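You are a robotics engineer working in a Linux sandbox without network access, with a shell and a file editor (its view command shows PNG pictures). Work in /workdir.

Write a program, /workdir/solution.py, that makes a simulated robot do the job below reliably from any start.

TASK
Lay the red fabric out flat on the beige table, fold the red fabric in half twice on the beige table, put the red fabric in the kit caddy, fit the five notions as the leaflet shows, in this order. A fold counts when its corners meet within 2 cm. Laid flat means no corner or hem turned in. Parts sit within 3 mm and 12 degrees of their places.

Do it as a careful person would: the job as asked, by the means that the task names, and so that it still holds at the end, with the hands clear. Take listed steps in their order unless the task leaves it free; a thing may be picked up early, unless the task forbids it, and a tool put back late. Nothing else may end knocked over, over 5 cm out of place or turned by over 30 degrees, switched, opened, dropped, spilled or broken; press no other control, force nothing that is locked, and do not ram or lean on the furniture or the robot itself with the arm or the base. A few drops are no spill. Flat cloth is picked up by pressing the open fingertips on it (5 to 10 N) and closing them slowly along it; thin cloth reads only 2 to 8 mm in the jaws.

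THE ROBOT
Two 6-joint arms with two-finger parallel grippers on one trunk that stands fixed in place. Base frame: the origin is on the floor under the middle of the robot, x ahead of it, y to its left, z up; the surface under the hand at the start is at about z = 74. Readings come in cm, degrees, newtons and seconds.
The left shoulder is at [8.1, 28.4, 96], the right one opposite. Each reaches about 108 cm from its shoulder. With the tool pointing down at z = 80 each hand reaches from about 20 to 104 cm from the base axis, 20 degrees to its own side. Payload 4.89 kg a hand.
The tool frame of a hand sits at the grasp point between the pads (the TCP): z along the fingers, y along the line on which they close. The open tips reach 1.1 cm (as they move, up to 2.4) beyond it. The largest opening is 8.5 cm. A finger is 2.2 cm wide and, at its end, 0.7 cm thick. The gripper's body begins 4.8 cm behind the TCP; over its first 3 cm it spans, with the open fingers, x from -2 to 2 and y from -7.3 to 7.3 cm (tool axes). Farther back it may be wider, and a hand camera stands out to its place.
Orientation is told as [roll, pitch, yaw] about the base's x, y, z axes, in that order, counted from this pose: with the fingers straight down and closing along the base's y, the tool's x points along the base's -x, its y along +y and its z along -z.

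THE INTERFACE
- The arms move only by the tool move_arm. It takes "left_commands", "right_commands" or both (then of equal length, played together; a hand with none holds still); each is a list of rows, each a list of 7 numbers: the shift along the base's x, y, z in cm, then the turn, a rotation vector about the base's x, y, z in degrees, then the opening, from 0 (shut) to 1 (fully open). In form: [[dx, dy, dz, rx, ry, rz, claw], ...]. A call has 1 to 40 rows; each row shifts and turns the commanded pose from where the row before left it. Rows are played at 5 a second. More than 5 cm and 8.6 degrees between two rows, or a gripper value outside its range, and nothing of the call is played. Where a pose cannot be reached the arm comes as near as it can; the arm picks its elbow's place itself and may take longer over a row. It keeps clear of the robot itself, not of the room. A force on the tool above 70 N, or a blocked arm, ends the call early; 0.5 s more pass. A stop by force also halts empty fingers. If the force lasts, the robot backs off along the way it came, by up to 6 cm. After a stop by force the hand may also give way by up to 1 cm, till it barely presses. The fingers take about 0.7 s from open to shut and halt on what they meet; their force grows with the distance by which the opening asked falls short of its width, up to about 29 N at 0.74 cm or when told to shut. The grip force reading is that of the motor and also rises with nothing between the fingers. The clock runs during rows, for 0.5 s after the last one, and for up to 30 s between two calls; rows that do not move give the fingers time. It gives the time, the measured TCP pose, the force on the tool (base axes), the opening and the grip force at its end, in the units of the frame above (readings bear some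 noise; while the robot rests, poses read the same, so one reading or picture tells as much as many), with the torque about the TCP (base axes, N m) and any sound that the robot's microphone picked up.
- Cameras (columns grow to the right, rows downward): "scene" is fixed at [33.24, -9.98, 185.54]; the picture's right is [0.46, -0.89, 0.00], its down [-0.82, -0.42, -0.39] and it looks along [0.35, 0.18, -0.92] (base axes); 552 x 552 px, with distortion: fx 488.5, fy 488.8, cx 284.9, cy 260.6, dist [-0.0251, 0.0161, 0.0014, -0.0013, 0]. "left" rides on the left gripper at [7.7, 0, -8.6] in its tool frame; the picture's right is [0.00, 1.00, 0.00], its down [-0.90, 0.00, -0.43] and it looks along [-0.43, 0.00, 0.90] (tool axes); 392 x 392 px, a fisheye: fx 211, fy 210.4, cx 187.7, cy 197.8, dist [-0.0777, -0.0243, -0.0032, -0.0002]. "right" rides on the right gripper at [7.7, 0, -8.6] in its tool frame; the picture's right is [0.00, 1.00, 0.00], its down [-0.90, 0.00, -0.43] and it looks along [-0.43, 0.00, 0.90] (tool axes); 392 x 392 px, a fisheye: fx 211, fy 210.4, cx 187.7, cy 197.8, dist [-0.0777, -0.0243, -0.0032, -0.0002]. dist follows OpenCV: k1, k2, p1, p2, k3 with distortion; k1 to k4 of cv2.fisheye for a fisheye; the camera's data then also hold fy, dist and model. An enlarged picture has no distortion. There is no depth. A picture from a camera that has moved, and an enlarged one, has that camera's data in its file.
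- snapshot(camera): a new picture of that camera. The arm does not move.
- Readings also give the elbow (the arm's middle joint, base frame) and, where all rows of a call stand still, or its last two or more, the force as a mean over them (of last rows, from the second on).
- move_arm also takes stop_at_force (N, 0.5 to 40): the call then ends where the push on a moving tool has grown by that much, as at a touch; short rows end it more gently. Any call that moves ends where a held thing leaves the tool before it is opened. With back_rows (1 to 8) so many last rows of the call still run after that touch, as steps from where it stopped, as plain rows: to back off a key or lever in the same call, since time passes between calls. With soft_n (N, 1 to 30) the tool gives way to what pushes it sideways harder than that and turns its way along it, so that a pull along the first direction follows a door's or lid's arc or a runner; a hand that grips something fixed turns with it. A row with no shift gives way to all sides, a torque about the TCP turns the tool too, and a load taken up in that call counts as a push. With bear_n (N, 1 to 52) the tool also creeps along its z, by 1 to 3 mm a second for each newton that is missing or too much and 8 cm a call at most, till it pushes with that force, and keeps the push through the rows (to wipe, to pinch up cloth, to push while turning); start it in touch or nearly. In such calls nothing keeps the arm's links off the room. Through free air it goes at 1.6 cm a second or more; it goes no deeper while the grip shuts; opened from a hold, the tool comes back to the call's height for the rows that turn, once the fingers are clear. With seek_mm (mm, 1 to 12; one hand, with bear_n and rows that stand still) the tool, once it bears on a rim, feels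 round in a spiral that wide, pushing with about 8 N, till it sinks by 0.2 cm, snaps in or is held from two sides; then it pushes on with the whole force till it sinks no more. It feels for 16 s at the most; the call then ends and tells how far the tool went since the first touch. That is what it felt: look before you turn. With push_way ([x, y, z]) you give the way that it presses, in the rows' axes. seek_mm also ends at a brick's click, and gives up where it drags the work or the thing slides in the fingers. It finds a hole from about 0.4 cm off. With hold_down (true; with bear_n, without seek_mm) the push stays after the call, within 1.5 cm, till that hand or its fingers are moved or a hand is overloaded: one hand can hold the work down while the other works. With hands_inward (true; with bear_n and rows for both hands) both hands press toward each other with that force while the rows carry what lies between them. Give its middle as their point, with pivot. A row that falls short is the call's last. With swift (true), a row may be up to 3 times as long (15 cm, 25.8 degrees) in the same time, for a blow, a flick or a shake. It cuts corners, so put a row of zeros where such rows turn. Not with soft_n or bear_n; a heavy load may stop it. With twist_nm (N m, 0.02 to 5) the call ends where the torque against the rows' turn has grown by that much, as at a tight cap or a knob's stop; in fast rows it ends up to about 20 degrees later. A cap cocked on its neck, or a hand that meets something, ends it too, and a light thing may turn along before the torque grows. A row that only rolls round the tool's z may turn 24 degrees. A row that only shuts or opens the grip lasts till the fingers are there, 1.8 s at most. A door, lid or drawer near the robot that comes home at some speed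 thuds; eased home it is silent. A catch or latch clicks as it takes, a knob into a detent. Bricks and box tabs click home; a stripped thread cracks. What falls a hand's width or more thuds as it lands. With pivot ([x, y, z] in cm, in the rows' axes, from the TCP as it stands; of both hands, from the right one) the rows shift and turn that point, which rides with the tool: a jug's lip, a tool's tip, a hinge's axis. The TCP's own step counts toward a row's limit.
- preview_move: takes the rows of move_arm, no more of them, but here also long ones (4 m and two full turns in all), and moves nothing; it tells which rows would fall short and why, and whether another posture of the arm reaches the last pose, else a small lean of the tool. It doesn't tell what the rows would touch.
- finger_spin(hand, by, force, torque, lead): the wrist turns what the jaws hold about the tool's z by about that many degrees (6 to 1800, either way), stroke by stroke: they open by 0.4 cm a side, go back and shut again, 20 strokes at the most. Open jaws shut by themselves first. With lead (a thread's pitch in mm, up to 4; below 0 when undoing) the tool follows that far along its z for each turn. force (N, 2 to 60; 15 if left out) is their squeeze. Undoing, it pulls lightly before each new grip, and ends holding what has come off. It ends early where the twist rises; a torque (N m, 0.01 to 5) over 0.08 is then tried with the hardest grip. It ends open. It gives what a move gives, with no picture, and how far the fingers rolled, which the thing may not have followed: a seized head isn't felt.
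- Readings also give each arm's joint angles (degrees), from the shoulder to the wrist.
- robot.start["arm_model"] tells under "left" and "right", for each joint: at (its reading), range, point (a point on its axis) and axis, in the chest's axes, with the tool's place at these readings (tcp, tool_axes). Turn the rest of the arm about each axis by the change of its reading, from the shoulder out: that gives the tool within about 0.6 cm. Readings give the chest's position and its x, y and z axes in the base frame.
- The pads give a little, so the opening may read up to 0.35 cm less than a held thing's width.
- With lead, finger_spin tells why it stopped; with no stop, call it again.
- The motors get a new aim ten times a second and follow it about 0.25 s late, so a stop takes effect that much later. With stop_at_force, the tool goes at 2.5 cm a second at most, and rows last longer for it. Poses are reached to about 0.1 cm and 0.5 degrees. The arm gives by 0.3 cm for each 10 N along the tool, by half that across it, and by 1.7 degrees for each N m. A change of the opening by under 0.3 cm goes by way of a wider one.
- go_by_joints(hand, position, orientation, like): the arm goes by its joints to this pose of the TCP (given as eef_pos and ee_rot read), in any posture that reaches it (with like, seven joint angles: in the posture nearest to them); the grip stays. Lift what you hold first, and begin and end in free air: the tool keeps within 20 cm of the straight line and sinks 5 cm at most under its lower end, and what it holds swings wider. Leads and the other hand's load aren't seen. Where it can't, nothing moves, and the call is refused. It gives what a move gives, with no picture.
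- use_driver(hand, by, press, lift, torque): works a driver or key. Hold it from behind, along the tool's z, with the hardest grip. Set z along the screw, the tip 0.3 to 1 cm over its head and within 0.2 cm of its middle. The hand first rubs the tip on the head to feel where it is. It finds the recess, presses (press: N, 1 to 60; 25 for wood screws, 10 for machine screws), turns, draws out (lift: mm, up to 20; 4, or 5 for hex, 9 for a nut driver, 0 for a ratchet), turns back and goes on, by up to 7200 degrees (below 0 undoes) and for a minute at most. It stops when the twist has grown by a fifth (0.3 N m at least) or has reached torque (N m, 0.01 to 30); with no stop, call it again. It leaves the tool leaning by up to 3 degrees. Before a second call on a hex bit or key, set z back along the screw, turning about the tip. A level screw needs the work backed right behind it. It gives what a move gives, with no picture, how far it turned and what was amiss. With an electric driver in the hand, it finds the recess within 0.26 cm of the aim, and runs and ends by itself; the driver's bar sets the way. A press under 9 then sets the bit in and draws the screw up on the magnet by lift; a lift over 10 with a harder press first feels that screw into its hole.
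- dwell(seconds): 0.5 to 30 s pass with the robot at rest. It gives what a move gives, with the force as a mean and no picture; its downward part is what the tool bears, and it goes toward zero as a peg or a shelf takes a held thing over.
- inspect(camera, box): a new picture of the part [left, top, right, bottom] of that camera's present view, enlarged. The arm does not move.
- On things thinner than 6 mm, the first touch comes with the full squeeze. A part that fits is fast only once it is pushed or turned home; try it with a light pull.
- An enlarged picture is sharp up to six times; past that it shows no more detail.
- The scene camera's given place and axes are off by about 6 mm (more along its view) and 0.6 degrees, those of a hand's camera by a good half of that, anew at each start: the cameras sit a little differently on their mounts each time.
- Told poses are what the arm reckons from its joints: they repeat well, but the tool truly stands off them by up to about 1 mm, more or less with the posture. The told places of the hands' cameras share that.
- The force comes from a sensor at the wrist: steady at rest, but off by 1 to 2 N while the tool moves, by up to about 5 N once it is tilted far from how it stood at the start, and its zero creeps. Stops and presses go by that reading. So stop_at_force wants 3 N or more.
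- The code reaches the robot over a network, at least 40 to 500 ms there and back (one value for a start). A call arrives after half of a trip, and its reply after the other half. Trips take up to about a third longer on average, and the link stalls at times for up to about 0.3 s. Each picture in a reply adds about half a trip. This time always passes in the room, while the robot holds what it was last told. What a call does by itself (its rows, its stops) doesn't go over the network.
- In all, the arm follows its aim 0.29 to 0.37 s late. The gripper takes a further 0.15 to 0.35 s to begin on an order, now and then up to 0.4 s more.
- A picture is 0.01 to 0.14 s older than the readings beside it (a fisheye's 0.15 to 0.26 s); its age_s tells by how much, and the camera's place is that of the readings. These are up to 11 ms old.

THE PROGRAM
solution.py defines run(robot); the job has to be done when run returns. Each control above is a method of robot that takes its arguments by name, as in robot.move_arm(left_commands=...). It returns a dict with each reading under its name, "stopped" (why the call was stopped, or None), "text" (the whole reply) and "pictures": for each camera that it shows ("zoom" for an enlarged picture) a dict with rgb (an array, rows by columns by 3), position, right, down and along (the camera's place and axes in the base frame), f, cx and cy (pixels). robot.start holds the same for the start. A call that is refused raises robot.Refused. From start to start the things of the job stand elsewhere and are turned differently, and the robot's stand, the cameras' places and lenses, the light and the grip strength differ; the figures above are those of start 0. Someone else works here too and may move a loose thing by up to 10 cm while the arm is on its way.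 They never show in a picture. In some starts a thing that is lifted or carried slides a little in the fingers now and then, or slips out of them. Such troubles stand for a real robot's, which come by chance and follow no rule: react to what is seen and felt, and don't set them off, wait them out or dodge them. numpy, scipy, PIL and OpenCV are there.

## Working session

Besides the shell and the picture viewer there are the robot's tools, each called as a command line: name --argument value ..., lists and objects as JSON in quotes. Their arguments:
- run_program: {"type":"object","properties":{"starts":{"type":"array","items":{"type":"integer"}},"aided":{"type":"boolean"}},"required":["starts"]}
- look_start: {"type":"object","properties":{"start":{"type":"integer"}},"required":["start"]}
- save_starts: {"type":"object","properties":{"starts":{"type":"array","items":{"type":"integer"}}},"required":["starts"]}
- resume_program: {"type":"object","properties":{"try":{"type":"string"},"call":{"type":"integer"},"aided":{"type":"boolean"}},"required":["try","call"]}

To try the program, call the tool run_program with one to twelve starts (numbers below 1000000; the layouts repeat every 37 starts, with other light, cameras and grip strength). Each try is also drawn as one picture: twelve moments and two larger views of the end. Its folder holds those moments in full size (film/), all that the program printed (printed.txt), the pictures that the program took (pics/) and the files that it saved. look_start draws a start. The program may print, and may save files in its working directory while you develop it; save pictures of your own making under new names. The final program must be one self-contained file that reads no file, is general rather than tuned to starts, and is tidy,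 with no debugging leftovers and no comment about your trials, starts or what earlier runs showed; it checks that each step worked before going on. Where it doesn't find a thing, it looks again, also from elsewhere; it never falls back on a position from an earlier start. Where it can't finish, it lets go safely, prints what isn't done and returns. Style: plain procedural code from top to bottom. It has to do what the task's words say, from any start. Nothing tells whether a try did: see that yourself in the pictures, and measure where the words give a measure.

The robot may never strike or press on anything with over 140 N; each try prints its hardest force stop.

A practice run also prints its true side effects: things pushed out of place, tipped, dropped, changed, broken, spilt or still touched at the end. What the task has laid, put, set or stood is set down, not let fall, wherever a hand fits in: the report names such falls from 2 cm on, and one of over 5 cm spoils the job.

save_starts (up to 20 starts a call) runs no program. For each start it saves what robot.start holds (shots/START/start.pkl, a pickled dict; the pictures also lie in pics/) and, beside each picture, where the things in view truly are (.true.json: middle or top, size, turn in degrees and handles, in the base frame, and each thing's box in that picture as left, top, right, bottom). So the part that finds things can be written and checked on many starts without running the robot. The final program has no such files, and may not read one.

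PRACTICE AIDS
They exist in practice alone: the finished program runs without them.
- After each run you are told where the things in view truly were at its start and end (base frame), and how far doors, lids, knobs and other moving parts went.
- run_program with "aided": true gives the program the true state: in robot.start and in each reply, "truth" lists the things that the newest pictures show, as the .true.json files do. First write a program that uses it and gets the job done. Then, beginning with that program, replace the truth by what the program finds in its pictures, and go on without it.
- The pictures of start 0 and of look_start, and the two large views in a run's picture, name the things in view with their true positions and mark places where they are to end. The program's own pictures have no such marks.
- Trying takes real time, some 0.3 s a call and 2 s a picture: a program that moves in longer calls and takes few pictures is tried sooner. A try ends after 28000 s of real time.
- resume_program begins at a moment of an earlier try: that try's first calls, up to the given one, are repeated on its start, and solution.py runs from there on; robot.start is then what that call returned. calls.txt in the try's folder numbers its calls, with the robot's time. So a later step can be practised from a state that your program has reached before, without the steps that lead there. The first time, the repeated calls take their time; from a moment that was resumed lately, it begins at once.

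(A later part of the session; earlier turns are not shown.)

```bash
cd /workdir && cat src/d_spread.py
```

```text
# ---------------------------------------------------------------- seeing the fabric

LONG, SHORT = 46.0, 30.0
BLUR = 0.12  # how far the outline seen lies outside the true one
PRESS = 0.15  # how much deeper than a touch the fingertips go to press with about 6 N
LANE = 28.0  # from the table's right edge to the middle of the free part of its top


def on_table(x, y, height=0):
    """A point told from the table's front right corner."""
    return above(KNOWN["table"] + (x, y), height)


def other(hand):
    return HANDS[hand == "left"]


def rise(hand, height):
    """The waypoint that lifts a hand to at least that height."""
    return eased(hand, above(position(hand), max(position(hand)[2] - TABLE, height)), orientation(hand))


def stand_by(hand):
    """The way that takes a hand up and out of the other one's view."""
    return [rise(hand, 16), (on_table(12, LANE + 7 + 43 * SIDE[hand], 30), rpy(), WIDE)]


def fabric_outline(picture, low, high, height):
    """The fabric's outline within a rectangle, counterclockwise with a point each 0.25 cm; or None."""
    points = grid(low, high, height, 0.1)
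    red, green, blue = cv2.split(cv2.GaussianBlur(sample(picture, picture["rgb"], points), (0, 0), 1))
    pink = ((red + blue) / 2 - green > 0.035 * red + 2) & (red > blue)
    patch = largest_patch(ndimage.binary_opening(pink, iterations=2)).astype(np.uint8)
    patch = cv2.morphologyEx(patch, cv2.MORPH_CLOSE, cv2.getStructuringElement(cv2.MORPH_ELLIPSE, (35, 35)))
    contours, _ = cv2.findContours(patch, cv2.RETR_EXTERNAL, cv2.CHAIN_APPROX_NONE)
    if not contours or cv2.contourArea(contours[0]) < 60 / 0.1 ** 2:
        return None
    line = ndimage.gaussian_filter1d(points[0, 0, :2] + 0.1 * contours[0][:, 0, ::-1], 1.5, 0, mode="wrap")
    run = np.concatenate([[0], np.cumsum(np.linalg.norm(np.diff(line, axis=0), axis=1))])
    return np.column_stack([np.interp(np.arange(0, run[-1], 0.25), run, values) for values in line.T])


def look_at_fabric():
    """The fabric's outline, seen from over the table; from elsewhere too if it is missing or washed out."""
    seen = []
    for hand, y in (("right", LANE - 2), ("left", LANE + 8), ("right", LANE - 15)):
        move({other(hand): stand_by(other(hand)), hand: [rise(hand, 16)]})
        hover(hand, on_table(22, y, 30), rpy())
        picture = snapshot(hand)
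        line = fabric_outline(picture, on_table(-8, -8), on_table(48, 66), 0.3)
        if line is not None:
            rim = sample(picture, picture["rgb"][..., 0], np.array([[above(point, 0.3) for point in line]]))
            seen.append((np.mean(rim > 253), line))
            if seen[-1][0] < 0.1 or len(seen) > 1:
                break
    if not seen:
        raise RuntimeError("the fabric wasn't found")
    return min(seen, key=lambda view: view[0])[1]


def area_of(line):
    return cv2.contourArea(line.astype(np.float32))


def box_of(line, along):
    """The rectangle that fits an outline: middle, and direction, length and width of the axis nearest along."""
    chords = (np.roll(line, -24, 0) - line) @ [1, 1j]
    turn = wrap(np.degrees(np.angle(np.sum(chords ** 4))) / 4, 90, along)
    axes = np.array([heading(turn), heading(turn + 90)])
    low, high = np.transpose([(np.median(values[values < values.min() + 2]), np.median(values[values > values.max() - 2]))
                              for values in axes @ line.T])
    return (low + high) / 2 @ axes, turn, *(high - low - 2 * BLUR)


def tips_of(line):
    """Where an outline comes to a point: place, direction into the fabric and angle between the two edges."""
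    def edges(near, far):
        ahead, behind = (np.roll(line, way * far, 0) - np.roll(line, way * near, 0) for way in (-1, 1))
        first, last = (np.degrees(np.arctan2(edge[:, 1], edge[:, 0])) for edge in (ahead, behind))
        return first, (last - first) % 360

    _, bend = edges(0, 10)
    first, angle = edges(2, 16)
    sharpest = (bend == ndimage.minimum_filter1d(bend, 17, mode="wrap")) & (bend < 150)
    return [dict(place=line[index], inward=first[index] + angle[index] / 2, angle=angle[index])
            for index in np.flatnonzero(sharpest)]


def outermost_tip(line, hand):
    """The tip that stands out most on that hand's side, the sharper the better."""
    return max(tips_of(line), key=lambda tip: SIDE[hand] * tip["place"][1] - max(tip["angle"] - 95, 0) / 6)


def square_tips(line, within):
    return [tip for tip in tips_of(line) if abs(tip["angle"] - 90) < within]


def long_hem(line, way):
    """The two corners, by hand, of the long hem that lies free farthest along x (way 1) or against it (-1)."""
    def along_edge(tip, far):
        return abs(abs(wrap(angle_of(far["place"] - tip["place"]) - tip["inward"])) - 45) < 25

    tips = sorted(square_tips(line, 32), key=lambda tip: -tip["place"][1])
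    hems = [dict(left=left, right=right) for index, left in enumerate(tips) for right in tips[index + 1:]
            if -4.5 < length(left["place"] - right["place"]) - LONG < 1.2
            and along_edge(left, right) and along_edge(right, left)
            and min(left["place"][0], right["place"][0]) > KNOWN["table"][0] - 0.5]
    return max(hems, key=lambda hem: way * (hem["left"]["place"] + hem["right"]["place"])[0], default=None)


def free_far_hem(line):
    """The far long hem, if it lies free and the fabric lies spread behind it."""
    hem = long_hem(line, 1)
    behind = hem and all(end["place"][0] > line[:, 0].mean() for end in hem.values())
    return behind and area_of(line) > 0.55 * LONG * SHORT and hem


def straight_hem(line, way):
    """Like long_hem, for fabric that lies open: told from its sides, since a corner may be bent up."""
    middle, turn, deep, wide = box_of(line, 0)
    return {hand: dict(place=placed([*middle, turn], [way * deep / 2, side * wide / 2, 0])[:2],
                       inward=turn + angle_of((-way, -side))) for hand, side in SIDE.items()}


def heap_points(line):
    """Points that lie well inside the fabric's outline."""
    points = grid(line.min(0), line.max(0), 0, 1).reshape(-1, 3)[:, :2]
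    return [point for point in points if cv2.pointPolygonTest(line.astype(np.float32), point.tolist(), True) > 3.5]


# ---------------------------------------------------------------- laying the fabric flat

def within_reach(hand, place, turned):
    return length(place + 24 * turned.apply(UP) - (6, 42 * SIDE[hand], 94)) < 89


def eased(hand, place, turned):
    """A waypoint whose tool leans outward just enough for the arm to reach it."""
    for tilt in range(0, 61, 3):
        leaning = lean(outward(hand, place), tilt, 0) * turned
        if within_reach(hand, place, leaning):
            break
    return place, leaning


def touch_down(hand, spots, yaw, gap, ground=0):
    """Bring both fingertips down on the fabric at the first spot, leaning so as to reach the others too."""
    if length((position(other(hand)) - above(spots[0], 0))[:2]) < 36 and position(other(hand))[2] > TABLE + 8:
        if not holds_fabric(other(hand)):
            move({other(hand): stand_by(other(hand))})
    for yaw, tilt in [(way, tilt) for way in (yaw, outward(hand, spots[0])) for tilt in range(0, 41, 4)]:
        turned = lean(wrap(yaw, 180, outward(hand, spots[0])), tilt, yaw)
        back = tip_reach(gap) * turned.apply(UP) + (ground + 1.1 * np.sin(np.radians(tilt))) * UP
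        if all(within_reach(hand, above(spot, 5) + back, turned) for spot in spots):
            move({hand: [rise(hand, 14), (*eased(hand, above(spots[0], 12) + back, turned), gap),
                         (above(spots[0], 5) + back, turned), above(spots[0], 1.4) + back]}, rest=1)
            return move({hand: [above(spots[0], -0.8) + back]}, step=0.25, stop_at_force=4)
    return False


def holds_fabric(hand):
    return 0.06 < opening(hand) < 2


def pinch(hand, tip, inset=1.85, ground=0):
    """Pinch a tip of the fabric up from the table. Tells whether the jaws hold it."""
    gaps = np.linspace(4, 0, 9)
    yaw = wrap(tip["inward"], 180, -90 * SIDE[hand])
    if not touch_down(hand, [tip["place"] + inset * heading(tip["inward"])], yaw, gaps[0], ground):
        return False
    pressed, turned = position(hand) - (PRESS + tip_reach(gaps[0])) * UP, orientation(hand)
    move({hand: [(pressed + tip_reach(gap) * UP, rpy(yaw=2 * (gaps[0] - gap)) * turned, gap) for gap in gaps]}, rest=4)
    move({hand: [position(hand) + 0.3 * UP, (), (), position(hand) + 3 * UP]}, step=1.5)
    return holds_fabric(hand)


def shake(hands, swing):
    """Shake the hanging fabric back and forth, so that its folds fall out."""
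    rows = [[share * swing, 0, 0, 0, 0, 0, 0] for share in (0.5, -1, 0, 1, 0, -1, 0, 1, 0, -0.5, 0, 0, 0, 0)]
    KNOWN["readings"] = KNOWN["robot"].move_arm(swift=True, **{hand + "_commands": rows for hand in hands})


def release_fabric(hands):
    """Lower what the hands hold of the fabric to the table, open them and lift them off."""
    hands = list(filter(holds_fabric, hands))
    if hands:
        places = {hand: np.clip(position(hand), on_table(10, 5, 4), on_table(32, 52, 4)) for hand in hands}
        move({hand: [rise(hand, 5), eased(hand, places[hand], orientation(hand)), (None, None, 4.0)]
              for hand in hands}, step=3, rest=4)
        move({hand: [rise(hand, 14)] for hand in hands}, step=2)


def dangling(hand, y, height):
    """A waypoint for the one hand that carries the fabric; y counts from the lane's middle to the hand's side."""
    side = SIDE[hand]
    return eased(hand, on_table(19, LANE + side * y, height), lean(-25 * side, 0.6 * height, -90 * side))


def trail(hand):
    """Let the fabric hang from one hand, then draw it aside so that its lowest tip trails on the table."""
    move({hand: [rise(hand, 15), dangling(hand, 3, 35), dangling(hand, 3, 62)]})
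    shake([hand], 9)
    for across in (-10, -5, 0):
        way = ((across, 58), (across + 3, 53), (10, 46), (28, 39), (34 - 4 * SIDE[hand], 30))
        ways = {hand: [dangling(hand, y, height) for y, height in way]}
        if reachable(ways):
            break
    move(ways, step=3)
    return holds_fabric(hand)


def look_past_holder(hand):
    """The fabric's outline as this hand sees it while the other one holds on; or None."""
    move({hand: [rise(hand, 14)]})
    hover(hand, on_table(20, LANE + 13 * SIDE[hand], 26), rpy())
    return fabric_outline(snapshot(hand), on_table(-2, -2), on_table(46, 60), 0.3)


def pinch_next(hand, choose):
    """While the other hand holds on, look at the fabric and pinch the tip that choose picks from its outline."""
    for inset in (1.85, 2.25, 2.65):
        line = look_past_holder(hand)
        tip = line is not None and choose(line, hand)
        if not tip or not holds_fabric(other(hand)):
            return False
        if pinch(hand, tip, inset):
            return True
    return False


def hem_end(line, hand):
    """Of the two corners that trail behind a diagonal, at best the one that a long hem joins to the other hand."""
    held = position(other(hand))[:2]
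    tips = [tip for tip in square_tips(line, 20) if tip["place"][0] < held[0] - 10 and length(tip["place"] - held) > 24]
    return min(tips, key=lambda tip: (length(tip["place"] - held) < 31, tip["place"][0]), default=None)


def held_apart(span, yaw, *way):
    """Waypoints of the two hands as they carry the fabric between them through pairs of x and height."""
    return {hand: [eased(hand, on_table(x, LANE + side * span / 2, height), rpy(yaw=-yaw * side)) for x, height in way]
            for hand, side in SIDE.items()}


def hang_between_hands(span, yaw):
    """Lift the fabric by two tips and draw it nearly taut. Gives the distance between the hands, or 0."""
    slack = min(length(position("left") - position("right")) - 2, span - 7)
    move({hand: [rise(hand, 24)] for hand in HANDS})
    move(held_apart(slack, yaw, (14, 36)), rest=2)
    if move(held_apart(span, yaw, (14, 36)), step=0.4, stop_at_force=3.5):
        span = length(position("left") - position("right")) - 1
        move(held_apart(span, yaw, (14, 36)))
    return span if all(map(holds_fabric, HANDS)) else 0


def shake_loose(hand, span):
    """Shake the fabric with its held hem nearly upright, so that no flap stays draped over that hem."""
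    side, lower = SIDE[hand], other(hand)
    move({hand: [eased(hand, on_table(14, LANE + 0.2 * side * span, 62), lean(-25 * side, 35, -90 * side))],
          lower: [eased(lower, on_table(14, LANE - 0.25 * side * span, 62 - 0.75 * span),
                        lean(90 * side, 45, 90 * side))]})
    shake(HANDS, 9)
    move(held_apart(span - 4, 90, (14, 40)))


def let_hem_fall(hand):
    away = position(hand) + (-1, 3 * SIDE[hand], 2)
    move({hand: [(None, None, 3.0)]}, rest=4)
    move({hand: [away]}, step=0.8)
    move({hand: [rise(hand, 14)]}, step=2.5)


def lay_over_edge(hand):
    """Draw the fabric by a long hem toward the robot and let that hem hang free over the table's edge.

    The hand named lets go only once the other one has seen the fabric lie open.
    """
    span = hang_between_hands(LONG - 3, 45)
    if span > LONG - 9:
        shake(HANDS, 8)
        move(held_apart(span, 45, (36, 35), (34, 31), (24, 27), (12, 20), (3, 9), (-0.5, 4), (-1.5, 2.7)), step=2)
        let_hem_fall(other(hand))
        line = look_past_holder(other(hand))
        if line is not None and free_far_hem(line):
            let_hem_fall(hand)


def take_hem_end(hand):
    """While the other hand holds a corner, get the far end of that corner's long hem into this one.

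    This hand first takes the corner that hangs lowest. Laid down by the diagonal between the hands, the
    fabric shows its other two corners, and it changes over to one of them. Tells whether both hands hold on.
    """
    span = trail(other(hand)) and pinch_next(hand, outermost_tip) and hang_between_hands(np.hypot(LONG, SHORT) - 6, 90)
    if not span:
        return False
    shake(HANDS, 8)
    move(held_apart(span, 90, (-3, 32), (-3, 18), (9, 7), (29, 5)), step=3)
    release_fabric([hand])
    span = pinch_next(hand, hem_end) and hang_between_hands(LONG - 4, 90)
    if span:
        shake_loose(hand, span)
    return all(map(holds_fabric, HANDS))


def open_out(line, hand):
    """Take the fabric up and try to lay it down open, its near hem over the table's edge."""
    hem = area_of(line) > 0.7 * LONG * SHORT and long_hem(line, -1)
    if pinch(hand, hem[hand] if hem else outermost_tip(line, hand)) and hem and pinch(other(hand), hem[other(hand)]):
        lay_over_edge(hand)
    for _ in range(5):
        hand = other(hand) if holds_fabric(hand) else hand
        if not holds_fabric(other(hand)):
            return
        move({hand: [(None, None, WIDE), (), (), *stand_by(hand)]})
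        if take_hem_end(hand):
            lay_over_edge(hand)


def slide(strokes, gap, turn):
    """Press on the fabric and slide it, turning it by an angle. strokes gives each hand's place, goal and yaw."""
    if not all(touch_down(hand, (place, goal), yaw, gap) for hand, (place, goal, yaw) in strokes.items()):
        raise RuntimeError("the fabric lies out of reach")
    ways = {}
    for hand, (place, goal, _) in strokes.items():
        pressed = position(hand) - PRESS * UP
        ways[hand] = [pressed, (pressed + [*(goal[:2] - place[:2]), 0], rpy(yaw=turn) * orientation(hand))]
    move(ways, step=0.8, turn=5, rest=1)
    move({hand: [position(hand) + 4 * UP] for hand in strokes}, step=2)


def slide_hem(hem, x, way):
    """Draw the near (way -1) or far (1) hem by both its ends till it lies square at x from the table's edge."""
    askew = angle_of(hem["left"]["place"] - hem["right"]["place"]) - 90
    strokes = {}
    for hand in reversed(HANDS):
        inset = np.array([-3.6 * way, -2.0 * SIDE[hand], 0])
        strokes[hand] = (placed([*hem[hand]["place"], askew], inset),
                         on_table(x, LANE + SIDE[hand] * LONG / 2) + inset, -45 * SIDE[hand])
    slide(strokes, 0, -askew)


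def touch_corner(hand, corner, ground=0):
    """Set the shut fingers on the fabric near a corner. Gives the stroke from there to the corner, or None."""
    spots = [above(corner["place"] + inset * heading(corner["inward"]), 0) for inset in (4.2, 1.2)]
    return spots[1] - spots[0] if touch_down(hand, spots, wrap(corner["inward"] + 90, 180), 0, ground) else None


def iron(hand, corner, ground=0):
    """Stroke a corner outward and press it down. The hand stays on it."""
    stroke = touch_corner(hand, corner, ground)
    if stroke is not None:
        first, last = position(hand), position(hand) + stroke
        move({hand: [first + 0.35 * UP, (), last + 0.35 * UP, (), last - PRESS * UP]}, step=0.5, rest=3)


def iron_hems(line, ways):
    """Iron the corners of the far (way 1) or near (-1) hem, the other hand holding the fabric down meanwhile."""
    touch_corner("left", straight_hem(line, 1)["left"])
    for way in ways:
        for hand in reversed(HANDS):
            iron(hand, straight_hem(line, way)[hand])


def lies_open(line):
    _, turn, deep, wide = box_of(line, 0)
    return abs(turn) < 20 and abs(deep - SHORT) < 1.5 and abs(wide - LONG) < 1.5 and area_of(line) > 0.98 * deep * wide


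def lies_flat(line):
    """Whether the fabric lies open on the table and reaches into all four corners of its rectangle."""
    corners = [corner["place"] for way in (1, -1) for corner in straight_hem(line, way).values()]
    reached = all(np.linalg.norm(line - corner, axis=1).min() < 1.1 for corner in corners)
    return reached and lies_open(line) and np.all(line > KNOWN["table"])


def smooth_fabric():
    """If the fabric's far hem lies free, draw all of it onto the table by that hem. Gives the outline."""
    line = look_at_fabric()
    for _ in range(2):
        if not free_far_hem(line):
            break
        slide_hem(free_far_hem(line), SHORT + 2, 1)
        line = look_at_fabric()
        if lies_open(line):
            iron_hems(line, (1, -1))
            line = look_at_fabric()
        if lies_flat(line):
            break
    return line


def put_fabric_down():
    """Leave whatever the hands hold of the fabric lying on the free part of the table."""
    hands = list(filter(holds_fabric, HANDS))
    if len(hands) == 1:
        hand, way = hands[0], ((3, 35), (0, 58), (-8, 56), (-6, 45), (8, 22), (21, 5))
        move({hand: [rise(hand, 15), *(dangling(hand, y, height) for y, height in way)]}, step=3)
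    release_fabric(hands)


def spread_fabric():
    """Lay the fabric out flat. Gives its outline."""
    for hand in ("right", "right", "left") * 4:
        try:
            line = smooth_fabric()
            if lies_flat(line):
                return line
            open_out(line, hand)
        except RuntimeError as trouble:
            print(f"Spreading the fabric anew, as {trouble}.")
        put_fabric_down()
    raise RuntimeError("the fabric wouldn't lie flat")
```

```bash
cd /workdir && cat src/e_fold.py src/f_run.py
```

```text
# ---------------------------------------------------------------- folding and stowing the fabric

OVERHANG = 1.7  # how far a hem is slid over the table's edge, so that a finger gets under it
OFF_MIDDLE = 2.2  # the packet is gripped this much nearer its four loose corners, so that none of them flops over


def hem_grip(point, inward, tilt, roll, gap=0.0, flip=-90):
    """The waypoint that puts the lower finger's inner tip on a point, the fingers tilted toward inward."""
    leaning = lean(inward, tilt, inward)
    turned = leaning * rpy(roll=roll) * rpy(yaw=flip)
    offset = leaning.apply([gap / 2, 0, 1.1 * abs(np.sin(np.radians(roll)))])
    return point + offset + tip_reach(gap) * turned.apply(UP), turned, gap


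def scoop_ways(edge, inward, tilt, roll, flip=-90):
    """Ways to a hem that juts over the table's edge: one brings a finger up under it, one shuts the jaws on it."""
    def waypoint(inside, height, gap=6.0):
        return hem_grip(above(edge[:2] + inside * heading(inward), height), inward, tilt, roll, gap, flip)

    under = [waypoint(*step) for step in ((-4, 3), (-3.6, -2.6), (-0.45, -2.8), (-0.45, -0.5), (-0.3, 0.5), (0.3, 0.75))]
    gaps = [*np.linspace(6, 0, 9), 0]
    return under, [(*waypoint(0.3, 0.75, before)[:2], gap) for before, gap in zip(gaps, gaps[1:])]


def scoop(ways):
    """Take hems from the table's edge along each hand's pair of ways; unless all hands hold, back out again."""
    move({hand: [rise(hand, 12), (under[0][0] + 6 * UP, *under[0][1:]), under[0]] for hand, (under, _) in ways.items()})
    move({hand: under for hand, (under, _) in ways.items()}, step=1, rest=1)
    move({hand: shut for hand, (_, shut) in ways.items()}, rest=3)
    if all(map(holds_fabric, ways)):
        return True
    move({hand: [*shut[::-1], (), (), under[0]] for hand, (under, shut) in ways.items()}, step=1)
    return False


def first_reachable(hand, plans):
    """Of some plans (scoop ways, then a further way), the first that the arm can follow."""
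    for (under, shut), way in plans:
        if reachable({hand: [rise(hand, 12), *under, (under[1][0] - 0.8, *under[1][1:]), shut[-1], *way]}):
            return (under, shut), way
    raise RuntimeError("the fabric lies out of reach")


def lay_hem_down(hands, inward):
    """Open the jaws a little and sweep on, so that the hem slips out and falls flat."""
    move({hand: [(None, None, 2.1)] for hand in hands}, rest=3)
    ways = {}
    for hand in hands:
        beyond = position(hand) + [*(4 * heading(inward)), 0.7]
        ways[hand] = [eased(hand, place, orientation(hand)) for place in (beyond, beyond + 5 * UP)]
    move(ways, step=1)


def hem_turn(end, landing, side, tilt, back, roll):
    """The plan to scoop up the near hem close to its end and to turn it over in an arc till it is at landing."""
    y = end - side * (3.2 - 1.2 * np.tan(np.radians(roll)))
    arc = []
    for share in np.linspace(0, 1, 11)[1:]:
        advance = max(share, np.sin(np.pi / 2 * share) ** 2)
        point = on_table(0.3 + (landing - 0.3) * advance, y, 0.8 + 10.5 * np.sin(np.pi * share))
        arc.append(hem_grip(point, 0, tilt - (tilt + back) * share, roll * side, flip=-90 * side))
    return scoop_ways(on_table(0, y), 0, tilt, roll * side, -90 * side), arc


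def fold_lengthwise(line):
    """Fold the near long hem onto the far one. Gives the fabric's outline afterward."""
    deep = box_of(line, 0)[2]
    slide_hem(straight_hem(line, -1), -OVERHANG, -1)
    line = look_at_fabric()
    move({hand: stand_by(hand) for hand in HANDS})
    plans = {}
    for hand, side in SIDE.items():
        corner = straight_hem(line, 1)[hand]["place"] - KNOWN["table"]
        overhang = deep - corner[0]
        if abs(overhang - OVERHANG) > 0.8:
            return line
        plans[hand] = first_reachable(hand, [
            hem_turn(corner[1], corner[0] - overhang - 1.3, side, tilt, back, roll)
            for tilt, back in ((45, 20), (38, 10), (30, 0)) for roll in (0, 15, -15, 30, -30, 45)])
    if scoop({hand: plan[0] for hand, plan in plans.items()}):
        move({hand: plan[1] for hand, plan in plans.items()}, step=1.5, rest=1)
        lay_hem_down(HANDS, 0)
        iron_hems(look_at_fabric(), [1])
    return look_at_fabric()


def fold_crosswise(line):
    """Fold the strip's right end onto its left end. Gives the fabric's outline afterward."""
    middle, turn, long, _ = box_of(line, 90)
    goal = above((middle[0], KNOWN["table"][1] + 3.8 - OVERHANG), 0)
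    slide({"right": (middle + (3.8 - long / 2) * heading(turn), goal, turn)}, WIDE, 90 - turn)
    line = look_at_fabric()
    middle, turn, long, _ = box_of(line, 90)
    end = middle + long / 2 * heading(turn)
    lying = (end[1] - KNOWN["table"][1]) / heading(turn)[1]
    if abs(long - lying - OVERHANG) > 0.8:
        return line
    move({"left": stand_by("left")})
    edge, landing = end - lying * heading(turn), lying - OVERHANG - 1.5
    peel = [(2, 4, 55), (8, 7, 55), (22, 9, 55), (landing - 5.4, 6, 55), (landing - 1.4, 3.5, 55),
            (landing, 1.6, 50), (landing, 1.55, 12), (landing, 1.5, -25)]
    ways, way = first_reachable("right", [
        (scoop_ways(edge, turn, 55, roll),
         [hem_grip(above(edge + inside * heading(turn), height), turn, tilt, roll) for inside, height, tilt in peel])
        for roll in (0, -15, -30, 15, -45)])
    if scoop({"right": ways}):
        move({"right": way}, step=1.5, rest=1)
        lay_hem_down(["right"], turn)
        iron("left", straight_hem(look_at_fabric(), 1)["left"])
    return look_at_fabric()


def has_size(line, long, wide):
    """Whether the fabric's layers lie on each other: it covers a rectangle of that size and hardly more."""
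    turn = box_of(line, 90)[1]
    excess = np.ptp(line @ np.transpose([heading(turn), heading(turn + 90)]), axis=0) - (long, wide)
    return -1.5 < excess[0] < 1.7 and -1.2 < excess[1] < 1.5 and area_of(line) > 0.9 * long * wide


def fold_fabric():
    """Lay the fabric flat and fold it in half twice, beginning anew if a fold is untidy. Gives its outline."""
    for _ in range(5):
        line = fold_lengthwise(spread_fabric())
        for _ in range(3):
            if has_size(line, LONG, SHORT / 2):
                line = fold_crosswise(line)
                if has_size(line, LONG / 2, SHORT / 2):
                    return line
    raise RuntimeError("the folds wouldn't come out even")


def take_packet(line, open_end):
    """Turn the packet's open end over the table's edge and grip all its layers. Gives its way into the tray."""
    middle, turn, long, _ = box_of(line, open_end)
    slide({"left": (middle + (long / 2 - 9) * heading(turn), on_table(8 - OVERHANG, LANE + 14), turn - 270)},
          WIDE, 180 - turn)
    middle, turn, _, _ = box_of(look_at_fabric(), 0)
    move({"right": stand_by("right")})
    middle += OFF_MIDDLE * heading(turn + 90)
    edge = middle + (KNOWN["table"][0] - middle[0]) / heading(turn)[0] * heading(turn)
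    lift = [(above(edge + (x, 0), height), turn, tilt) for x, height, tilt in ((2, 6, 30), (7, 16, 10), (17, 27, 0))]
    caddy = KNOWN["caddy"]
    lay = [(placed(caddy, above((TRAY_MIDDLE - OFF_MIDDLE + height / 15, y), height)), caddy[2] + 90, tilt)
           for y, height, tilt in ((11, 27, 0), (12, 21.5, 0), (8, 19, 5), (3, 16, 15), (-4, 9.5, 25), (-8, 2.2, 32))]
    ways, way = first_reachable("left", [
        (scoop_ways(edge, turn, 45, roll), [eased("left", *hem_grip(*pose, roll)[:2]) for pose in lift + lay])
        for roll in (0, 15, 30)])
    return way if scoop({"left": ways}) else None


def look_at_tray():
    """The outline of the fabric in and around the caddy, or None."""
    tray = placed(KNOWN["caddy"], above((TRAY_MIDDLE, 0), TRAY_FLOOR))
    move({"left": [rise("left", 16)]})
    hover("left", tray + (6, 0, 22), rpy())
    return fabric_outline(snapshot("left"), tray - (30, 25, 0), tray + (20, 30, 0), TRAY_FLOOR + 0.7)


def lies_in_tray(line):
    if line is None:
        return False
    axes = np.transpose([heading(KNOWN["caddy"][2]), heading(KNOWN["caddy"][2] + 90)])
    inside = np.all(abs((line - KNOWN["caddy"][:2]) @ axes - (TRAY_MIDDLE, 0)) < (10.5, HALF_WIDTH))
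    return inside and has_size(line, LONG / 2, SHORT / 2)


def fetch_fabric():
    """Take fabric that lies badly in or by the caddy back to the free part of the table."""
    for inward in (-90, 0, -45):
        line = look_at_tray()
        if line is not None and pinch("left", dict(place=line.mean(0), inward=inward), 0, TRAY_FLOOR):
            move({"left": [rise("left", 25), rise("left", 50)]}, step=2)
            move({"left": [eased("left", on_table(19, LANE, 50), orientation("left"))]}, step=2)
            return put_fabric_down()


def stow_packet(line):
    """Lay the folded fabric in the caddy's tray. Tells whether it lies there, still folded."""
    find_caddy()
    way = take_packet(line, 90) or take_packet(look_at_fabric(), 180) or take_packet(look_at_fabric(), 180)
    if not way:
        return False
    move({"left": way}, step=1.5, rest=1)
    move({"left": [(None, None, 2.1)]}, rest=3)
    back = heading(KNOWN["caddy"][2] - 90)
    move({"left": [position("left") + [*(far * back), up] for far, up in ((1.5, 0.7), (2.8, 3), (3, 10))]}, step=1)
    line = look_at_tray()
    if lies_in_tray(line):
        iron("left", straight_hem(line, -1)["right"], TRAY_FLOOR)
        line = look_at_tray()
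    return lies_in_tray(line)


def put_fabric_away():
    for _ in range(3):
        if stow_packet(fold_fabric()):
            return
        fetch_fabric()
    raise RuntimeError("the fabric wouldn't stay folded on its way into the tray")


# ---------------------------------------------------------------- the job

def get_ready():
    """Find the caddy, the table and the fabric, and make room for spreading it."""
    find_caddy(calibrate=True)
    KNOWN["mat"] = KNOWN["caddy"][1]
    move({"left": [(above(KNOWN["caddy"], 30), rpy())]})
    find_table()
    KNOWN["heap"] = heap_points(look_at_fabric())
    move({"right": stand_by("right")})
    clear_table()
    KNOWN["heap"] = []


def withdraw():
    """Set down whatever a hand still holds, and lift both hands clear."""
    for hand in HANDS:
        try:
            if KNOWN["gap"][hand] == 0 and opening(hand) > 0.06:
                move({hand: [above(position(hand), 3)]}, step=0.5, stop_at_force=4)
                move({hand: [(None, None, opening(hand) + 1.5)]}, rest=3)
            move({hand: [rise(hand, 25)]}, step=2)
        except (RuntimeError, KNOWN["robot"].Refused) as trouble:
            print(f"The {hand} hand isn't clear: {trouble}.")


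def run(robot):
    begin(robot)
    to_do = ["lay the fabric flat, fold it twice, put it in the caddy", *(f"fit the {name}" for name in NOTIONS)]
    try:
        get_ready()
        put_fabric_away()
        to_do.pop(0)
        for name in NOTIONS:
            fit_notion(name)
            to_do.pop(0)
        print("The fabric is folded and in the caddy, and the five notions are fitted.")
    except (RuntimeError, robot.Refused) as trouble:
        print(f"Stopped, as {trouble}. Not done: {', '.join(to_do)}.")
    withdraw()
```

```bash
cd /workdir && cat src/c_notions.py; cat dev/b.sh; cat dev/e_full.py; cat dev/shim.py
```

```text
# ---------------------------------------------------------------- finding the notions

def tint_map(picture, name, points, tint):
    """Which points show the tint. The thimble mirrors the wood it stands on and is much like the tape measure."""
    colour = sample(picture, picture["colour"], points)
    if name != "thimble":
        return tinted(colour, tint)
    hidden = np.zeros(picture["rgb"].shape[:2], np.uint8)
    if "tape measure" in KNOWN["places"]:
        middle = KNOWN["places"]["tape measure"]
        shape = [above(middle + 2.9 * heading(angle), z) for angle in range(0, 360, 30) for z in (0, 3.4)]
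        cv2.fillConvexPoly(hidden, cv2.convexHull(project(picture, shape).clip(-9999, 9999).astype(np.int32)), 1)
    return (tinted(colour, tint) | tinted(colour, BRASS_ON_WOOD)) & (sample(picture, hidden, points) < 0.5)


def survey_notions(shift=0):
    """Rough places of the loose notions: where most views agree on each one's tint."""
    caddy = KNOWN["caddy"][:2]
    pictures = []
    for offset in ((-2, -25), (10, -18), (-2, -6), (-2, 8), (12, 20), (-2, 28)):
        hover("left", above(caddy + offset + (shift, 0), 18), rpy())
        pictures.append(snapshot("left"))
    for name, notion in NOTIONS.items():
        if name in KNOWN["fitted"]:
            continue
        votes, tint = 0, TOMATO if name == "pincushion" else notion["tint"]
        for height in (notion["mark"], notion["mark"] / 2 + 0.5):
            points = grid((KNOWN["table"][0], caddy[1] - 60), caddy + (26, 50), height, 0.2)
            votes += sum(tint_map(picture, name, points, tint) & in_view(picture, points) for picture in pictures)
        votes = ndimage.gaussian_filter(votes.astype(float), 2 * notion["radius"] + 1)
        if votes.max() > 0.8:
            KNOWN["places"][name] = points.reshape(-1, 3)[votes.argmax(), :2]


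def mark_height(name, place):
    """About how high a notion's tinted part is if it stands at that place."""
    x, y, _ = rpy(yaw=-KNOWN["caddy"][2]).apply([*(place - KNOWN["caddy"][:2]), 0])
    return NOTIONS[name]["mark"] + STRIP_TOP * (x > -4 and abs(y) < HALF_WIDTH)


def tinted_outline(picture, name, near):
    """Outline, on the plane of its mark, of the patch that has the notion's tint and size; or None."""
    points = grid(near - 14, near + 14, mark_height(name, near), 0.05)
    shown = tint_map(picture, name, points, NOTIONS[name]["tint"]) & (points[..., 0] > KNOWN["table"][0] - 2)
    shown = cv2.morphologyEx(shown.astype(np.uint8), cv2.MORPH_OPEN, np.ones((3, 3)))
    shown = cv2.morphologyEx(shown, cv2.MORPH_CLOSE, np.ones((9, 9)))
    contours, _ = cv2.findContours(shown, cv2.RETR_EXTERNAL, cv2.CHAIN_APPROX_SIMPLE)
    hulls = [(points[0, 0, :2] + 0.05 * cv2.convexHull(contour)[:, 0, ::-1]).astype(np.float32)
             for contour in contours]
    least, most = NOTIONS[name]["area"]
    hulls = [hull for hull in hulls if least < cv2.contourArea(hull) < most]
    return min(hulls, key=lambda hull: length(middle_of(hull) - near), default=None)


def middle_of(polygon):
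    moments = cv2.moments(polygon)
    return np.array([moments["m10"], moments["m01"]]) / moments["m00"]


def cap_direction(name, middle, views):
    """If a pen-shaped notion lies on its side, the angle from its foot to its white end; else None."""
    notion = NOTIONS[name]
    moments = [cv2.moments(hull) for _, hull in views]
    first, second = (angle_of((each["mu20"] - each["mu02"], 2 * each["mu11"])) / 2 for each in moments)
    if "barrel" not in notion or abs(wrap(first - second, 180)) > 25:
        return None

    def whiteness(angle):
        beyond = [[middle + [*(along * heading(angle) + across * heading(angle + 90)), 0]
                   for along in notion["barrel"] / 2 + np.linspace(0.6, 1.6, 11)]
                  for across in (-notion["radius"] - 0.4, 0, notion["radius"] + 0.4)]
        return sum(np.median(sample(picture, picture["rgb"][..., 2], beyond), 1) @ (-1, 2, -1) for picture, _ in views)

    axis = (first + wrap(second, 180, first)) / 2
    return max((axis, axis + 180), key=whiteness)


def ground_level(picture, place, radius):
    """How high the ground around a place is: that of the dark mat, of the table or in between."""
    ring = np.array([[above(place + radius * heading(angle), MAT_TOP) for angle in range(0, 360, 10)]])
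    colour = sample(picture, picture["colour"], ring)[0]
    ground = colour[colour.min(1) > 0.72 * colour.max(1)]
    return MAT_TOP * (np.mean((ground[:, 2] > 1.06 * ground[:, 0]) & (ground.max(1) < 120)) if len(ground) else 0.5)


def sight_notion(name):
    """Look at a notion from two sides. Gives the middle of its tinted part and the ground's height, or None."""
    near, views, rays = KNOWN["places"][name], [], []
    for side in (-6, 6):
        hover("left", above(near + (0, side), 11), rpy())
        picture = close_up("left", above(near, 2.5), (4, 4, 3))
        hull = tinted_outline(picture, name, near)
        if hull is None or length(middle_of(hull) - near) > 2:
            hull = tinted_outline(snapshot("left"), name, near)
            if hull is None:
                del KNOWN["places"][name]
            else:
                KNOWN["places"][name] = middle_of(hull)
            return None
        way = above(middle_of(hull), mark_height(name, near)) - picture["position"]
        views.append((picture, hull))
        rays.append((np.eye(3) - np.outer(way, way) / (way @ way), picture["position"]))
    middle = np.linalg.solve(sum(across for across, _ in rays), sum(across @ eye for across, eye in rays))
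    KNOWN["places"][name], KNOWN["lying"][name] = middle[:2], cap_direction(name, middle, views)
    foot = middle[2] - TABLE - NOTIONS[name]["mark" if KNOWN["lying"][name] is None else "radius"]
    if foot > 1:
        return middle, min(foot, STRIP_TOP)
    return middle, ground_level(picture, middle[:2], NOTIONS[name]["radius"] + 0.5)


def find_notion(name):
    for attempt in range(6):
        if name not in KNOWN["places"]:
            survey_notions(shift=2 * attempt)
        sighting = name in KNOWN["places"] and sight_notion(name)
        if sighting:
            return sighting
    raise RuntimeError(f"the {name} wasn't found")


# ---------------------------------------------------------------- handling the notions

def obstacles(name):
    """Rows of x, y, radius and height for all that stands near the notions, but for this one."""
    found = [[*seat_of("thimble"), 0.8, TRAY_RIM]] + [[*place, 3.5, 3.5] for place in KNOWN["heap"]]
    for x in np.arange(-3, 24.1, 1.5):
        for y in np.linspace(1 - HALF_WIDTH, HALF_WIDTH - 1, 18):
            found.append([*placed(KNOWN["caddy"], [x, y, 0])[:2], 1.1, STRIP_TOP if x < 4 else TRAY_RIM])
    for neighbour in set(KNOWN["places"]) - {name}:
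        place, notion, cap = KNOWN["places"][neighbour], NOTIONS[neighbour], KNOWN["lying"].get(neighbour)
        foot = SEAT_FLOOR if neighbour in KNOWN["fitted"] else MAT_TOP
        if cap is None:
            found.append([*place, notion["radius"], foot + notion["height"]])
        else:
            found += [[*place + along * heading(cap), notion["radius"], foot + 2 * notion["radius"]]
                      for along in range(-2, 5)]
    return np.array(found)


def seat_of(name):
    return placed(KNOWN["caddy"], [0, NOTIONS[name]["seat"], 0])[:2]


def hand_room(things, place, turned, gap):
    """Least distance from the things to the fingers, the gripper's body and its camera at that pose."""
    shape = [(x, y, z) for x in (-5, -7.5, -10) for y in (-2.5, 0, 2.5) for z in (6.5, 11)]
    for back in np.arange(0, 14, 0.5):
        wide = np.interp(back, (3.4, 3.5, 10, 10.5), (1.15, 2, 2, 4))
        spread = min(gap / 2 + 0.8 + 0.17 * back + 0.7 * max(back - 3.2, 0), 7.3)
        shape += [(x, y, back - tip_reach(gap)) for x in (-wide, 0, wide) for y in np.linspace(-spread, spread, 9)]
    points = place + turned.apply(shape)
    beside = np.linalg.norm(points[:, None, :2] - things[:, :2], axis=2) - things[:, 2]
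    return np.maximum(beside, points[:, 2:] - TABLE - things[:, 3]).min()


def holds(name):
    return -0.8 < opening("left") - 2 * NOTIONS[name]["radius"] < 0.25


def let_go(gap):
    move({"left": [(None, None, gap)]}, rest=2)
    move({"left": [position("left") + 3 * UP]}, step=0.8)
    move({"left": [above(position("left"), 12)]})


def grip_notion(name, place, turned, gap):
    """Come down over a notion and close on it. Tells whether the jaws hold something of its width."""
    move({"left": [(above(place, 12), turned, gap), place + 2.5 * UP]}, rest=1)
    if move({"left": [place + 0.3 * UP]}, step=0.5, stop_at_force=5):
        move({"left": [above(place, 12)]})
        return False
    move_exactly("left", place, turned)
    move({"left": [(None, None, gap - 0.6), (None, None, gap - 1.2), (None, None, 0)]}, rest=2)
    if holds(name):
        return True
    let_go(gap)
    return False


def plan_grip(name, middle, ground):
    """The grip with most room: that room, the pose, and the TCP's height over the foot once upright."""
    notion, things, cap = NOTIONS[name], obstacles(name), KNOWN["lying"][name]
    gap, reach = 2 * notion["radius"] + 1.2, tip_reach(2 * notion["radius"])
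    if cap is None:
        hang = notion["grip"] + reach
        grips = [((above(middle, ground + hang), rpy(yaw=yaw), gap), hang)
                 for yaw in sorted(range(-45, 135, 15), key=lambda yaw: abs(yaw - 90))]
    else:
        grips = []
        for tilt, flip in ((45, 0), (30, 0), (20, 180)):
            turned, axis = lean(cap, -tilt, cap + flip), ground + 0.85 + 0.5 * np.sin(np.radians(tilt))
            place = above(middle[:2] + 1.3 * heading(cap), axis) + (reach - 0.4) * turned.apply(UP)
            if reachable({"left": [(above(place, 12), turned), place]}):
                grips.append(((place, turned, gap), notion["barrel"] / 2 + 1.3 + (reach - 0.4) * np.sin(np.radians(tilt))))
    if not grips:
        raise RuntimeError(f"the {name} lies out of reach")
    return max(((hand_room(things, *pose), pose, hang) for pose, hang in grips), key=lambda grip: min(grip[0], 0.8))


def carry(name, hang, goal, height, turned):
    """Carry the held notion till its foot is that high over goal, keeping it as low as the way allows."""
    things, start = obstacles(name), position("left")[:2]
    margin = things[:, 2] + NOTIONS[name]["radius"] + 1 + 0.35 * things[:, 3]

    def route(via):
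        stops = np.vstack([np.linspace(first, last, int(length(last - first) / 1.5) + 2)
                           for first, last in ((start, via), (via, goal))])
        close = np.linalg.norm(stops[:, None] - things[:, :2], axis=2) < margin
        return np.column_stack([stops, np.max(close * (things[:, 3] + 0.4), axis=1) + 0.8])

    vias = [(start + goal) / 2 + (x, y) for x in range(-12, 13, 4) for y in range(-12, 13, 6)]
    best = min((route(via) for via in vias if KNOWN["table"][0] + 3 < via[0] < KNOWN["caddy"][0] + 9),
               key=lambda stops: np.sum(1 + np.maximum(stops[:, 2] - 3, 0) ** 2))
    way = [(above(stop, stop[2] + hang), turned) for stop in best]
    move({"left": [way[0][0], *way, above(goal, height + hang)]}, step=2, rest=1)
    return holds(name)


def free_spots(name):
    """Level places for a notion that are out of the fabric's way and clear of all else, the nearest first."""
    things, front, middle = obstacles(name), KNOWN["table"][0], KNOWN["mat"]
    spots = [np.array([front + x, middle + y]) for x in (5, 7, 9) for y in range(-10, 12, 2)]
    spots += [np.array([front + x, middle + y]) for x in range(6, 30, 4) for y in range(20, 42, 4)]
    wanted = NOTIONS[name]["radius"] + np.where(things[:, 2] == 1.1, 1.8, 3.5)
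    roomy = [spot for spot in spots if np.all(np.linalg.norm(things[:, :2] - spot, axis=1) - things[:, 2] > wanted)]
    return sorted(roomy, key=lambda spot: length(spot - position("left")[:2]))


def set_down(name, hang):
    """Lower the held notion till it stands, and let go of it."""
    if holds(name):
        move({"left": [above(position("left"), hang - 1)]}, step=0.15, stop_at_force=3)
    KNOWN["places"][name], KNOWN["lying"][name] = position("left")[:2], None
    let_go(2 * NOTIONS[name]["radius"] + 1.2)


def set_aside(name, hang):
    carry(name, hang + 1.2, free_spots(name)[0], 0.8, rpy(yaw=90))
    set_down(name, hang)


def stand_up(name, hang):
    """Turn the held notion, which lay on its side, upright and stand it on a free spot."""
    things, cap = obstacles(name), KNOWN["lying"][name]
    move({"left": [above(position("left"), 12)]}, step=2)
    for spot, toward in [(spot, toward) for spot in free_spots(name) for toward in (-20, -50, 10, -90)]:
        turned = lean(toward, 90, toward - cap) * orientation("left")
        ways = {"left": [(above(spot, 9 + hang), turned), above(spot, 1.2 + hang)]}
        if hand_room(things, above(spot, hang), turned, 4) > 1.5 and reachable(ways):
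            move(ways, step=2.5, rest=1)
            set_down(name, hang)
            return
    raise RuntimeError(f"there is no room to stand the {name} up")


def take_notion(name, make_room=True):
    """Find a notion and pick it up, upright. Gives the TCP's height over its foot."""
    for attempt in range(8):
        middle, ground = find_notion(name)
        room, pose, hang = plan_grip(name, middle, ground)
        near = sorted((length(place - middle[:2]) - NOTIONS[neighbour]["radius"], neighbour)
                      for neighbour, place in KNOWN["places"].items() if neighbour not in (name, *KNOWN["fitted"]))
        if make_room and attempt < 3 and room < 0.1 and near and near[0][0] < 7:
            set_aside(near[0][1], take_notion(near[0][1], make_room=False))
        elif grip_notion(name, *pose):
            if KNOWN["lying"][name] is None:
                return hang
            stand_up(name, hang)
    raise RuntimeError(f"the {name} couldn't be picked up")


def insert(name, hang):
    """Put the held notion into its seat and push it home. Tells whether it went all the way."""
    entry, floor = (TRAY_RIM, STRIP_TOP) if name == "thimble" else (STRIP_TOP, SEAT_FLOOR)
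    turned = rpy(yaw=KNOWN["caddy"][2] + 90)

    def proud():
        return position("left")[2] - TABLE - hang - floor

    if not carry(name, hang, seat_of(name), entry + 1.2, turned):
        return False
    move_exactly("left", above(seat_of(name), entry + 1.2 + hang), turned)
    move({"left": [above(position("left"), floor - 1 + hang)]}, step=0.15, stop_at_force=8)
    if holds(name) and proud() > 0.4:
        KNOWN["readings"] = KNOWN["robot"].move_arm(left_commands=[[0] * 7] * 5, bear_n=9, seek_mm=4)
    return holds(name) and abs(proud()) < 0.55


def sits_in_seat(name):
    """Look whether a notion sits in its seat, and note it as fitted if so."""
    find_caddy(hidden=[name])
    middle, _ = find_notion(name)
    if length(middle[:2] - seat_of(name)) < 0.5 and middle[2] - TABLE < NOTIONS[name]["seated"]:
        KNOWN["fitted"].append(name)
        KNOWN["lying"][name] = None
    return name in KNOWN["fitted"]


def fit_notion(name):
    """Fit a notion into its seat. After a miss it is first stood on a free spot, where it comes level again."""
    for _ in range(5):
        hang = take_notion(name)
        if insert(name, hang) or not holds(name):
            KNOWN["places"][name] = position("left")[:2]
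            let_go(2 * NOTIONS[name]["radius"] + 0.6)
            if sits_in_seat(name):
                return
            hang = take_notion(name)
        set_aside(name, hang)
        find_caddy()
    raise RuntimeError(f"the {name} wouldn't go into its seat")


def clear_table():
    """Set aside the notions that stand where the fabric is to be spread."""
    survey_notions()
    for name in NOTIONS:
        if name not in KNOWN["places"]:
            find_notion(name)
    for _ in range(10):
        name = min(KNOWN["places"], key=lambda name: KNOWN["places"][name][1] - NOTIONS[name]["radius"])
        if KNOWN["places"][name][1] - NOTIONS[name]["radius"] > KNOWN["mat"] - 16:
            return
        set_aside(name, take_notion(name))
cd /workdir; python3 - <<'E'
import glob
S={}
for f in sorted(glob.glob('runs/*/log.txt')):
    for l in open(f):
        if l.startswith('STATE'): S[f.split('/')[1]]=eval(l[6:])
open('dev/states.py','w').write('STATES='+repr(S)+'\n')
E
cat src/*.py dev/shim.py dev/states.py dev/e.py > solution.py; python3 -m py_compile solution.py
CAP=1500
class Cap(Exception): pass
_oo=take_hem_end
def take_hem_end(h):
    if KNOWN['readings']['time_s']>CAP-400: raise Cap()
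    return _oo(h)
_sf=spread_fabric
def spread_fabric():
    if KNOWN['readings']['time_s']>CAP-500: raise Cap()
    return _sf()
_sn=sight_notion
def sight_notion(n):
    r=_sn(n)
    if r and length(r[0][:2]-seat_of(n))<3: log('> seat',n.split()[0],np.array([length(r[0][:2]-seat_of(n)),r[0][2]-TABLE]),'-> ')
    return r
def experiment(robot):
    get_ready()
    guarded(put_fabric_away)
    for n in NOTIONS:
        if KNOWN['readings']['time_s']<CAP: guarded(fit_notion,n)
    withdraw()

# ---- development shim
import time, pickle, builtins
DBG={'truth':{}, 't0':time.time(),'n':0,'pics':[]}
def log(*a):
    with open('log.txt','a') as f: builtins.print(*[np.round(x,2).tolist() if isinstance(x,(np.ndarray,float)) else x for x in a],file=f)
class Spy:
    def __init__(s,r): s.r=r; s.start=r.start; s.Refused=r.Refused; s.note(r.start)
    def note(s,r):
        for t in r.get('truth') or []: DBG['truth'][t['name']+('' if 'centre' in t else ' top')]=t
    def __getattr__(s,n):
        def call(**k):
            r=getattr(s.r,n)(**k); s.note(r); DBG['n']+=1
            if n=='move_arm':
                ex=[l[:150] for l in r['text'].split('\n') if not l.startswith(('left_','right_','chest','time_s','left joints','right joints'))]
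                log('  #%d t=%.0f'%(DBG['n'],r['time_s']),*['%s%d %s %s F%s o%.2f'%(h[0],len(k[h+'_commands']),r[h+'_eef_pos'],r[h+'_ee_rot'],r[h+'_contact_force'],r[h+'_opening']) for h in HANDS if h+'_commands' in k],*ex)
            if n=='preview_move' and 'fall short' in r['text']: log('  preview',r['text'][:170].replace('\n',' | '))
            for p in (r.get('pictures') or {}).values():
                p['truth']=dict(DBG['truth']); p['call']=DBG['n']; p['hand']=k.get('camera')
            return r
        return call
def true(n):
    for k,t in DBG['truth'].items():
        if n in k and (k.endswith(' top')==n.endswith(' top')): return t
def keep(tag,pic,**more):
    q={k:v for k,v in pic.items() if k!='colour'}; q.update(more,tag=tag,cast=KNOWN['cast'].get(pic.get('hand')),known={k:KNOWN.get(k) for k in('table','caddy')})
    pickle.dump(q,open('k%03d_%s.pkl'%(pic.get('call',0),tag),'wb')); return pic
def cloth_truth(tag='',hand=None):
    if hand:
        if not DBG['truth']: return
        KNOWN['robot'].snapshot(camera=hand); C=np.array(true('red fabric')['own_corners']); d=np.linalg.norm(C-position(hand)+[0,0,2.4],axis=1); log(tag,'corner',d.argmin(),d.min()); return
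    t=true('red fabric')
    if t:
        C=np.array(t['own_corners']); log('TRUE',tag,t['own_corners'],' '.join('%d%d:%.1f'%(i,j,np.linalg.norm(C[i]-C[j])) for i,j in((3,0),(2,1),(3,2),(0,1),(3,1),(0,2))),t['lies_open'],t['top_z'])
        return C

_run=run
def run(robot):
    import traceback
    try:
        spy=Spy(robot)
        if len(spy.start.get('pictures') or {})<3: spy.start=dict(spy.start,pictures={h:spy.snapshot(camera=h)['pictures'][h] for h in HANDS})
        begin(spy); experiment(KNOWN['robot'])
    except Exception: log(traceback.format_exc()); builtins.print('EXC')
    log('real',time.time()-DBG['t0'],'sim',KNOWN['readings']['time_s'])
_fo=fabric_outline
def fabric_outline(picture,*a,**k):
    line=_fo(picture,*a,**k); keep('fab',picture,line=line); cloth_truth('look#%d area %.0f'%(DBG['n'],area_of(line) if line is not None else 0)); return line
def brief(x):
    if isinstance(x,np.ndarray): return np.round(x,2).tolist() if x.size<7 else '..'
    if isinstance(x,(float,np.floating)): return round(float(x),2)
    if isinstance(x,(tuple,list)): return [brief(v) for v in x] if len(x)<5 else '..'
    if isinstance(x,dict): return {k:brief(v) for k,v in x.items()} if len(x)<4 else '..'
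    if isinstance(x,Rotation): return np.round(x.as_euler('xyz',degrees=True)).tolist()
    if isinstance(x,np.bool_): return bool(x)
    return x
def traced(name,after=None):
    f=globals()[name]
    def g(*a,**k):
        r=f(*a,**k); more=''
        try: more=brief(after(r,*a)) if after else ''
        except Exception as e: more='-'
        log('>',name,'#%d t%.0f'%(DBG['n'],KNOWN['readings']['time_s']),*[brief(x) for x in a],'->',brief(r),more); return r
    globals()[name]=g
def _size(r,line,*a):
    t=box_of(line,90)[1]; return [np.ptp(line@np.transpose([heading(t),heading(t+90)]),axis=0),box_of(line,90)[1:],area_of(line)]
def _tn(r,name,*a): t=true(name); return [r[0]-t['centre'],t['tilt']]
for n in 'pinch hang_between_hands take_hem_end sits_in_seat scoop set_aside stand_up fit_notion lies_in_tray'.split(): traced(n)
traced('has_size',_size); traced('spread_fabric',lambda r:box_of(r,0)); traced('sight_notion',lambda r,n:[*_tn(r,n),KNOWN['lying'][n]])
traced('plan_grip'); traced('insert',lambda r,n,h:[position('left')[2]-TABLE-h,opening('left')])
traced('find_caddy',lambda r,*a:KNOWN['caddy']-[*true('kit caddy')['centre'][:2],0])
def state():
    log('STATE',repr({k:({a:np.round(b,3).tolist() for a,b in KNOWN[k].items()} if isinstance(KNOWN[k],dict) else np.round(KNOWN[k],3).tolist()) for k in('table','caddy','mat','mount','places','cast')}))
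traced('get_ready',lambda r:state())
def restore(start):
    for k,v in STATES[start].items(): KNOWN[k]={a:np.array(b) for a,b in v.items()} if isinstance(v,dict) else np.array(v)
    for h in HANDS:
        if opening(h)<1.2: KNOWN['gap'][h]=0
def guarded(f,*a):
    import traceback
    try: return f(*a)
    except Exception:
        log(traceback.format_exc()); builtins.print('EXC'); withdraw()
```

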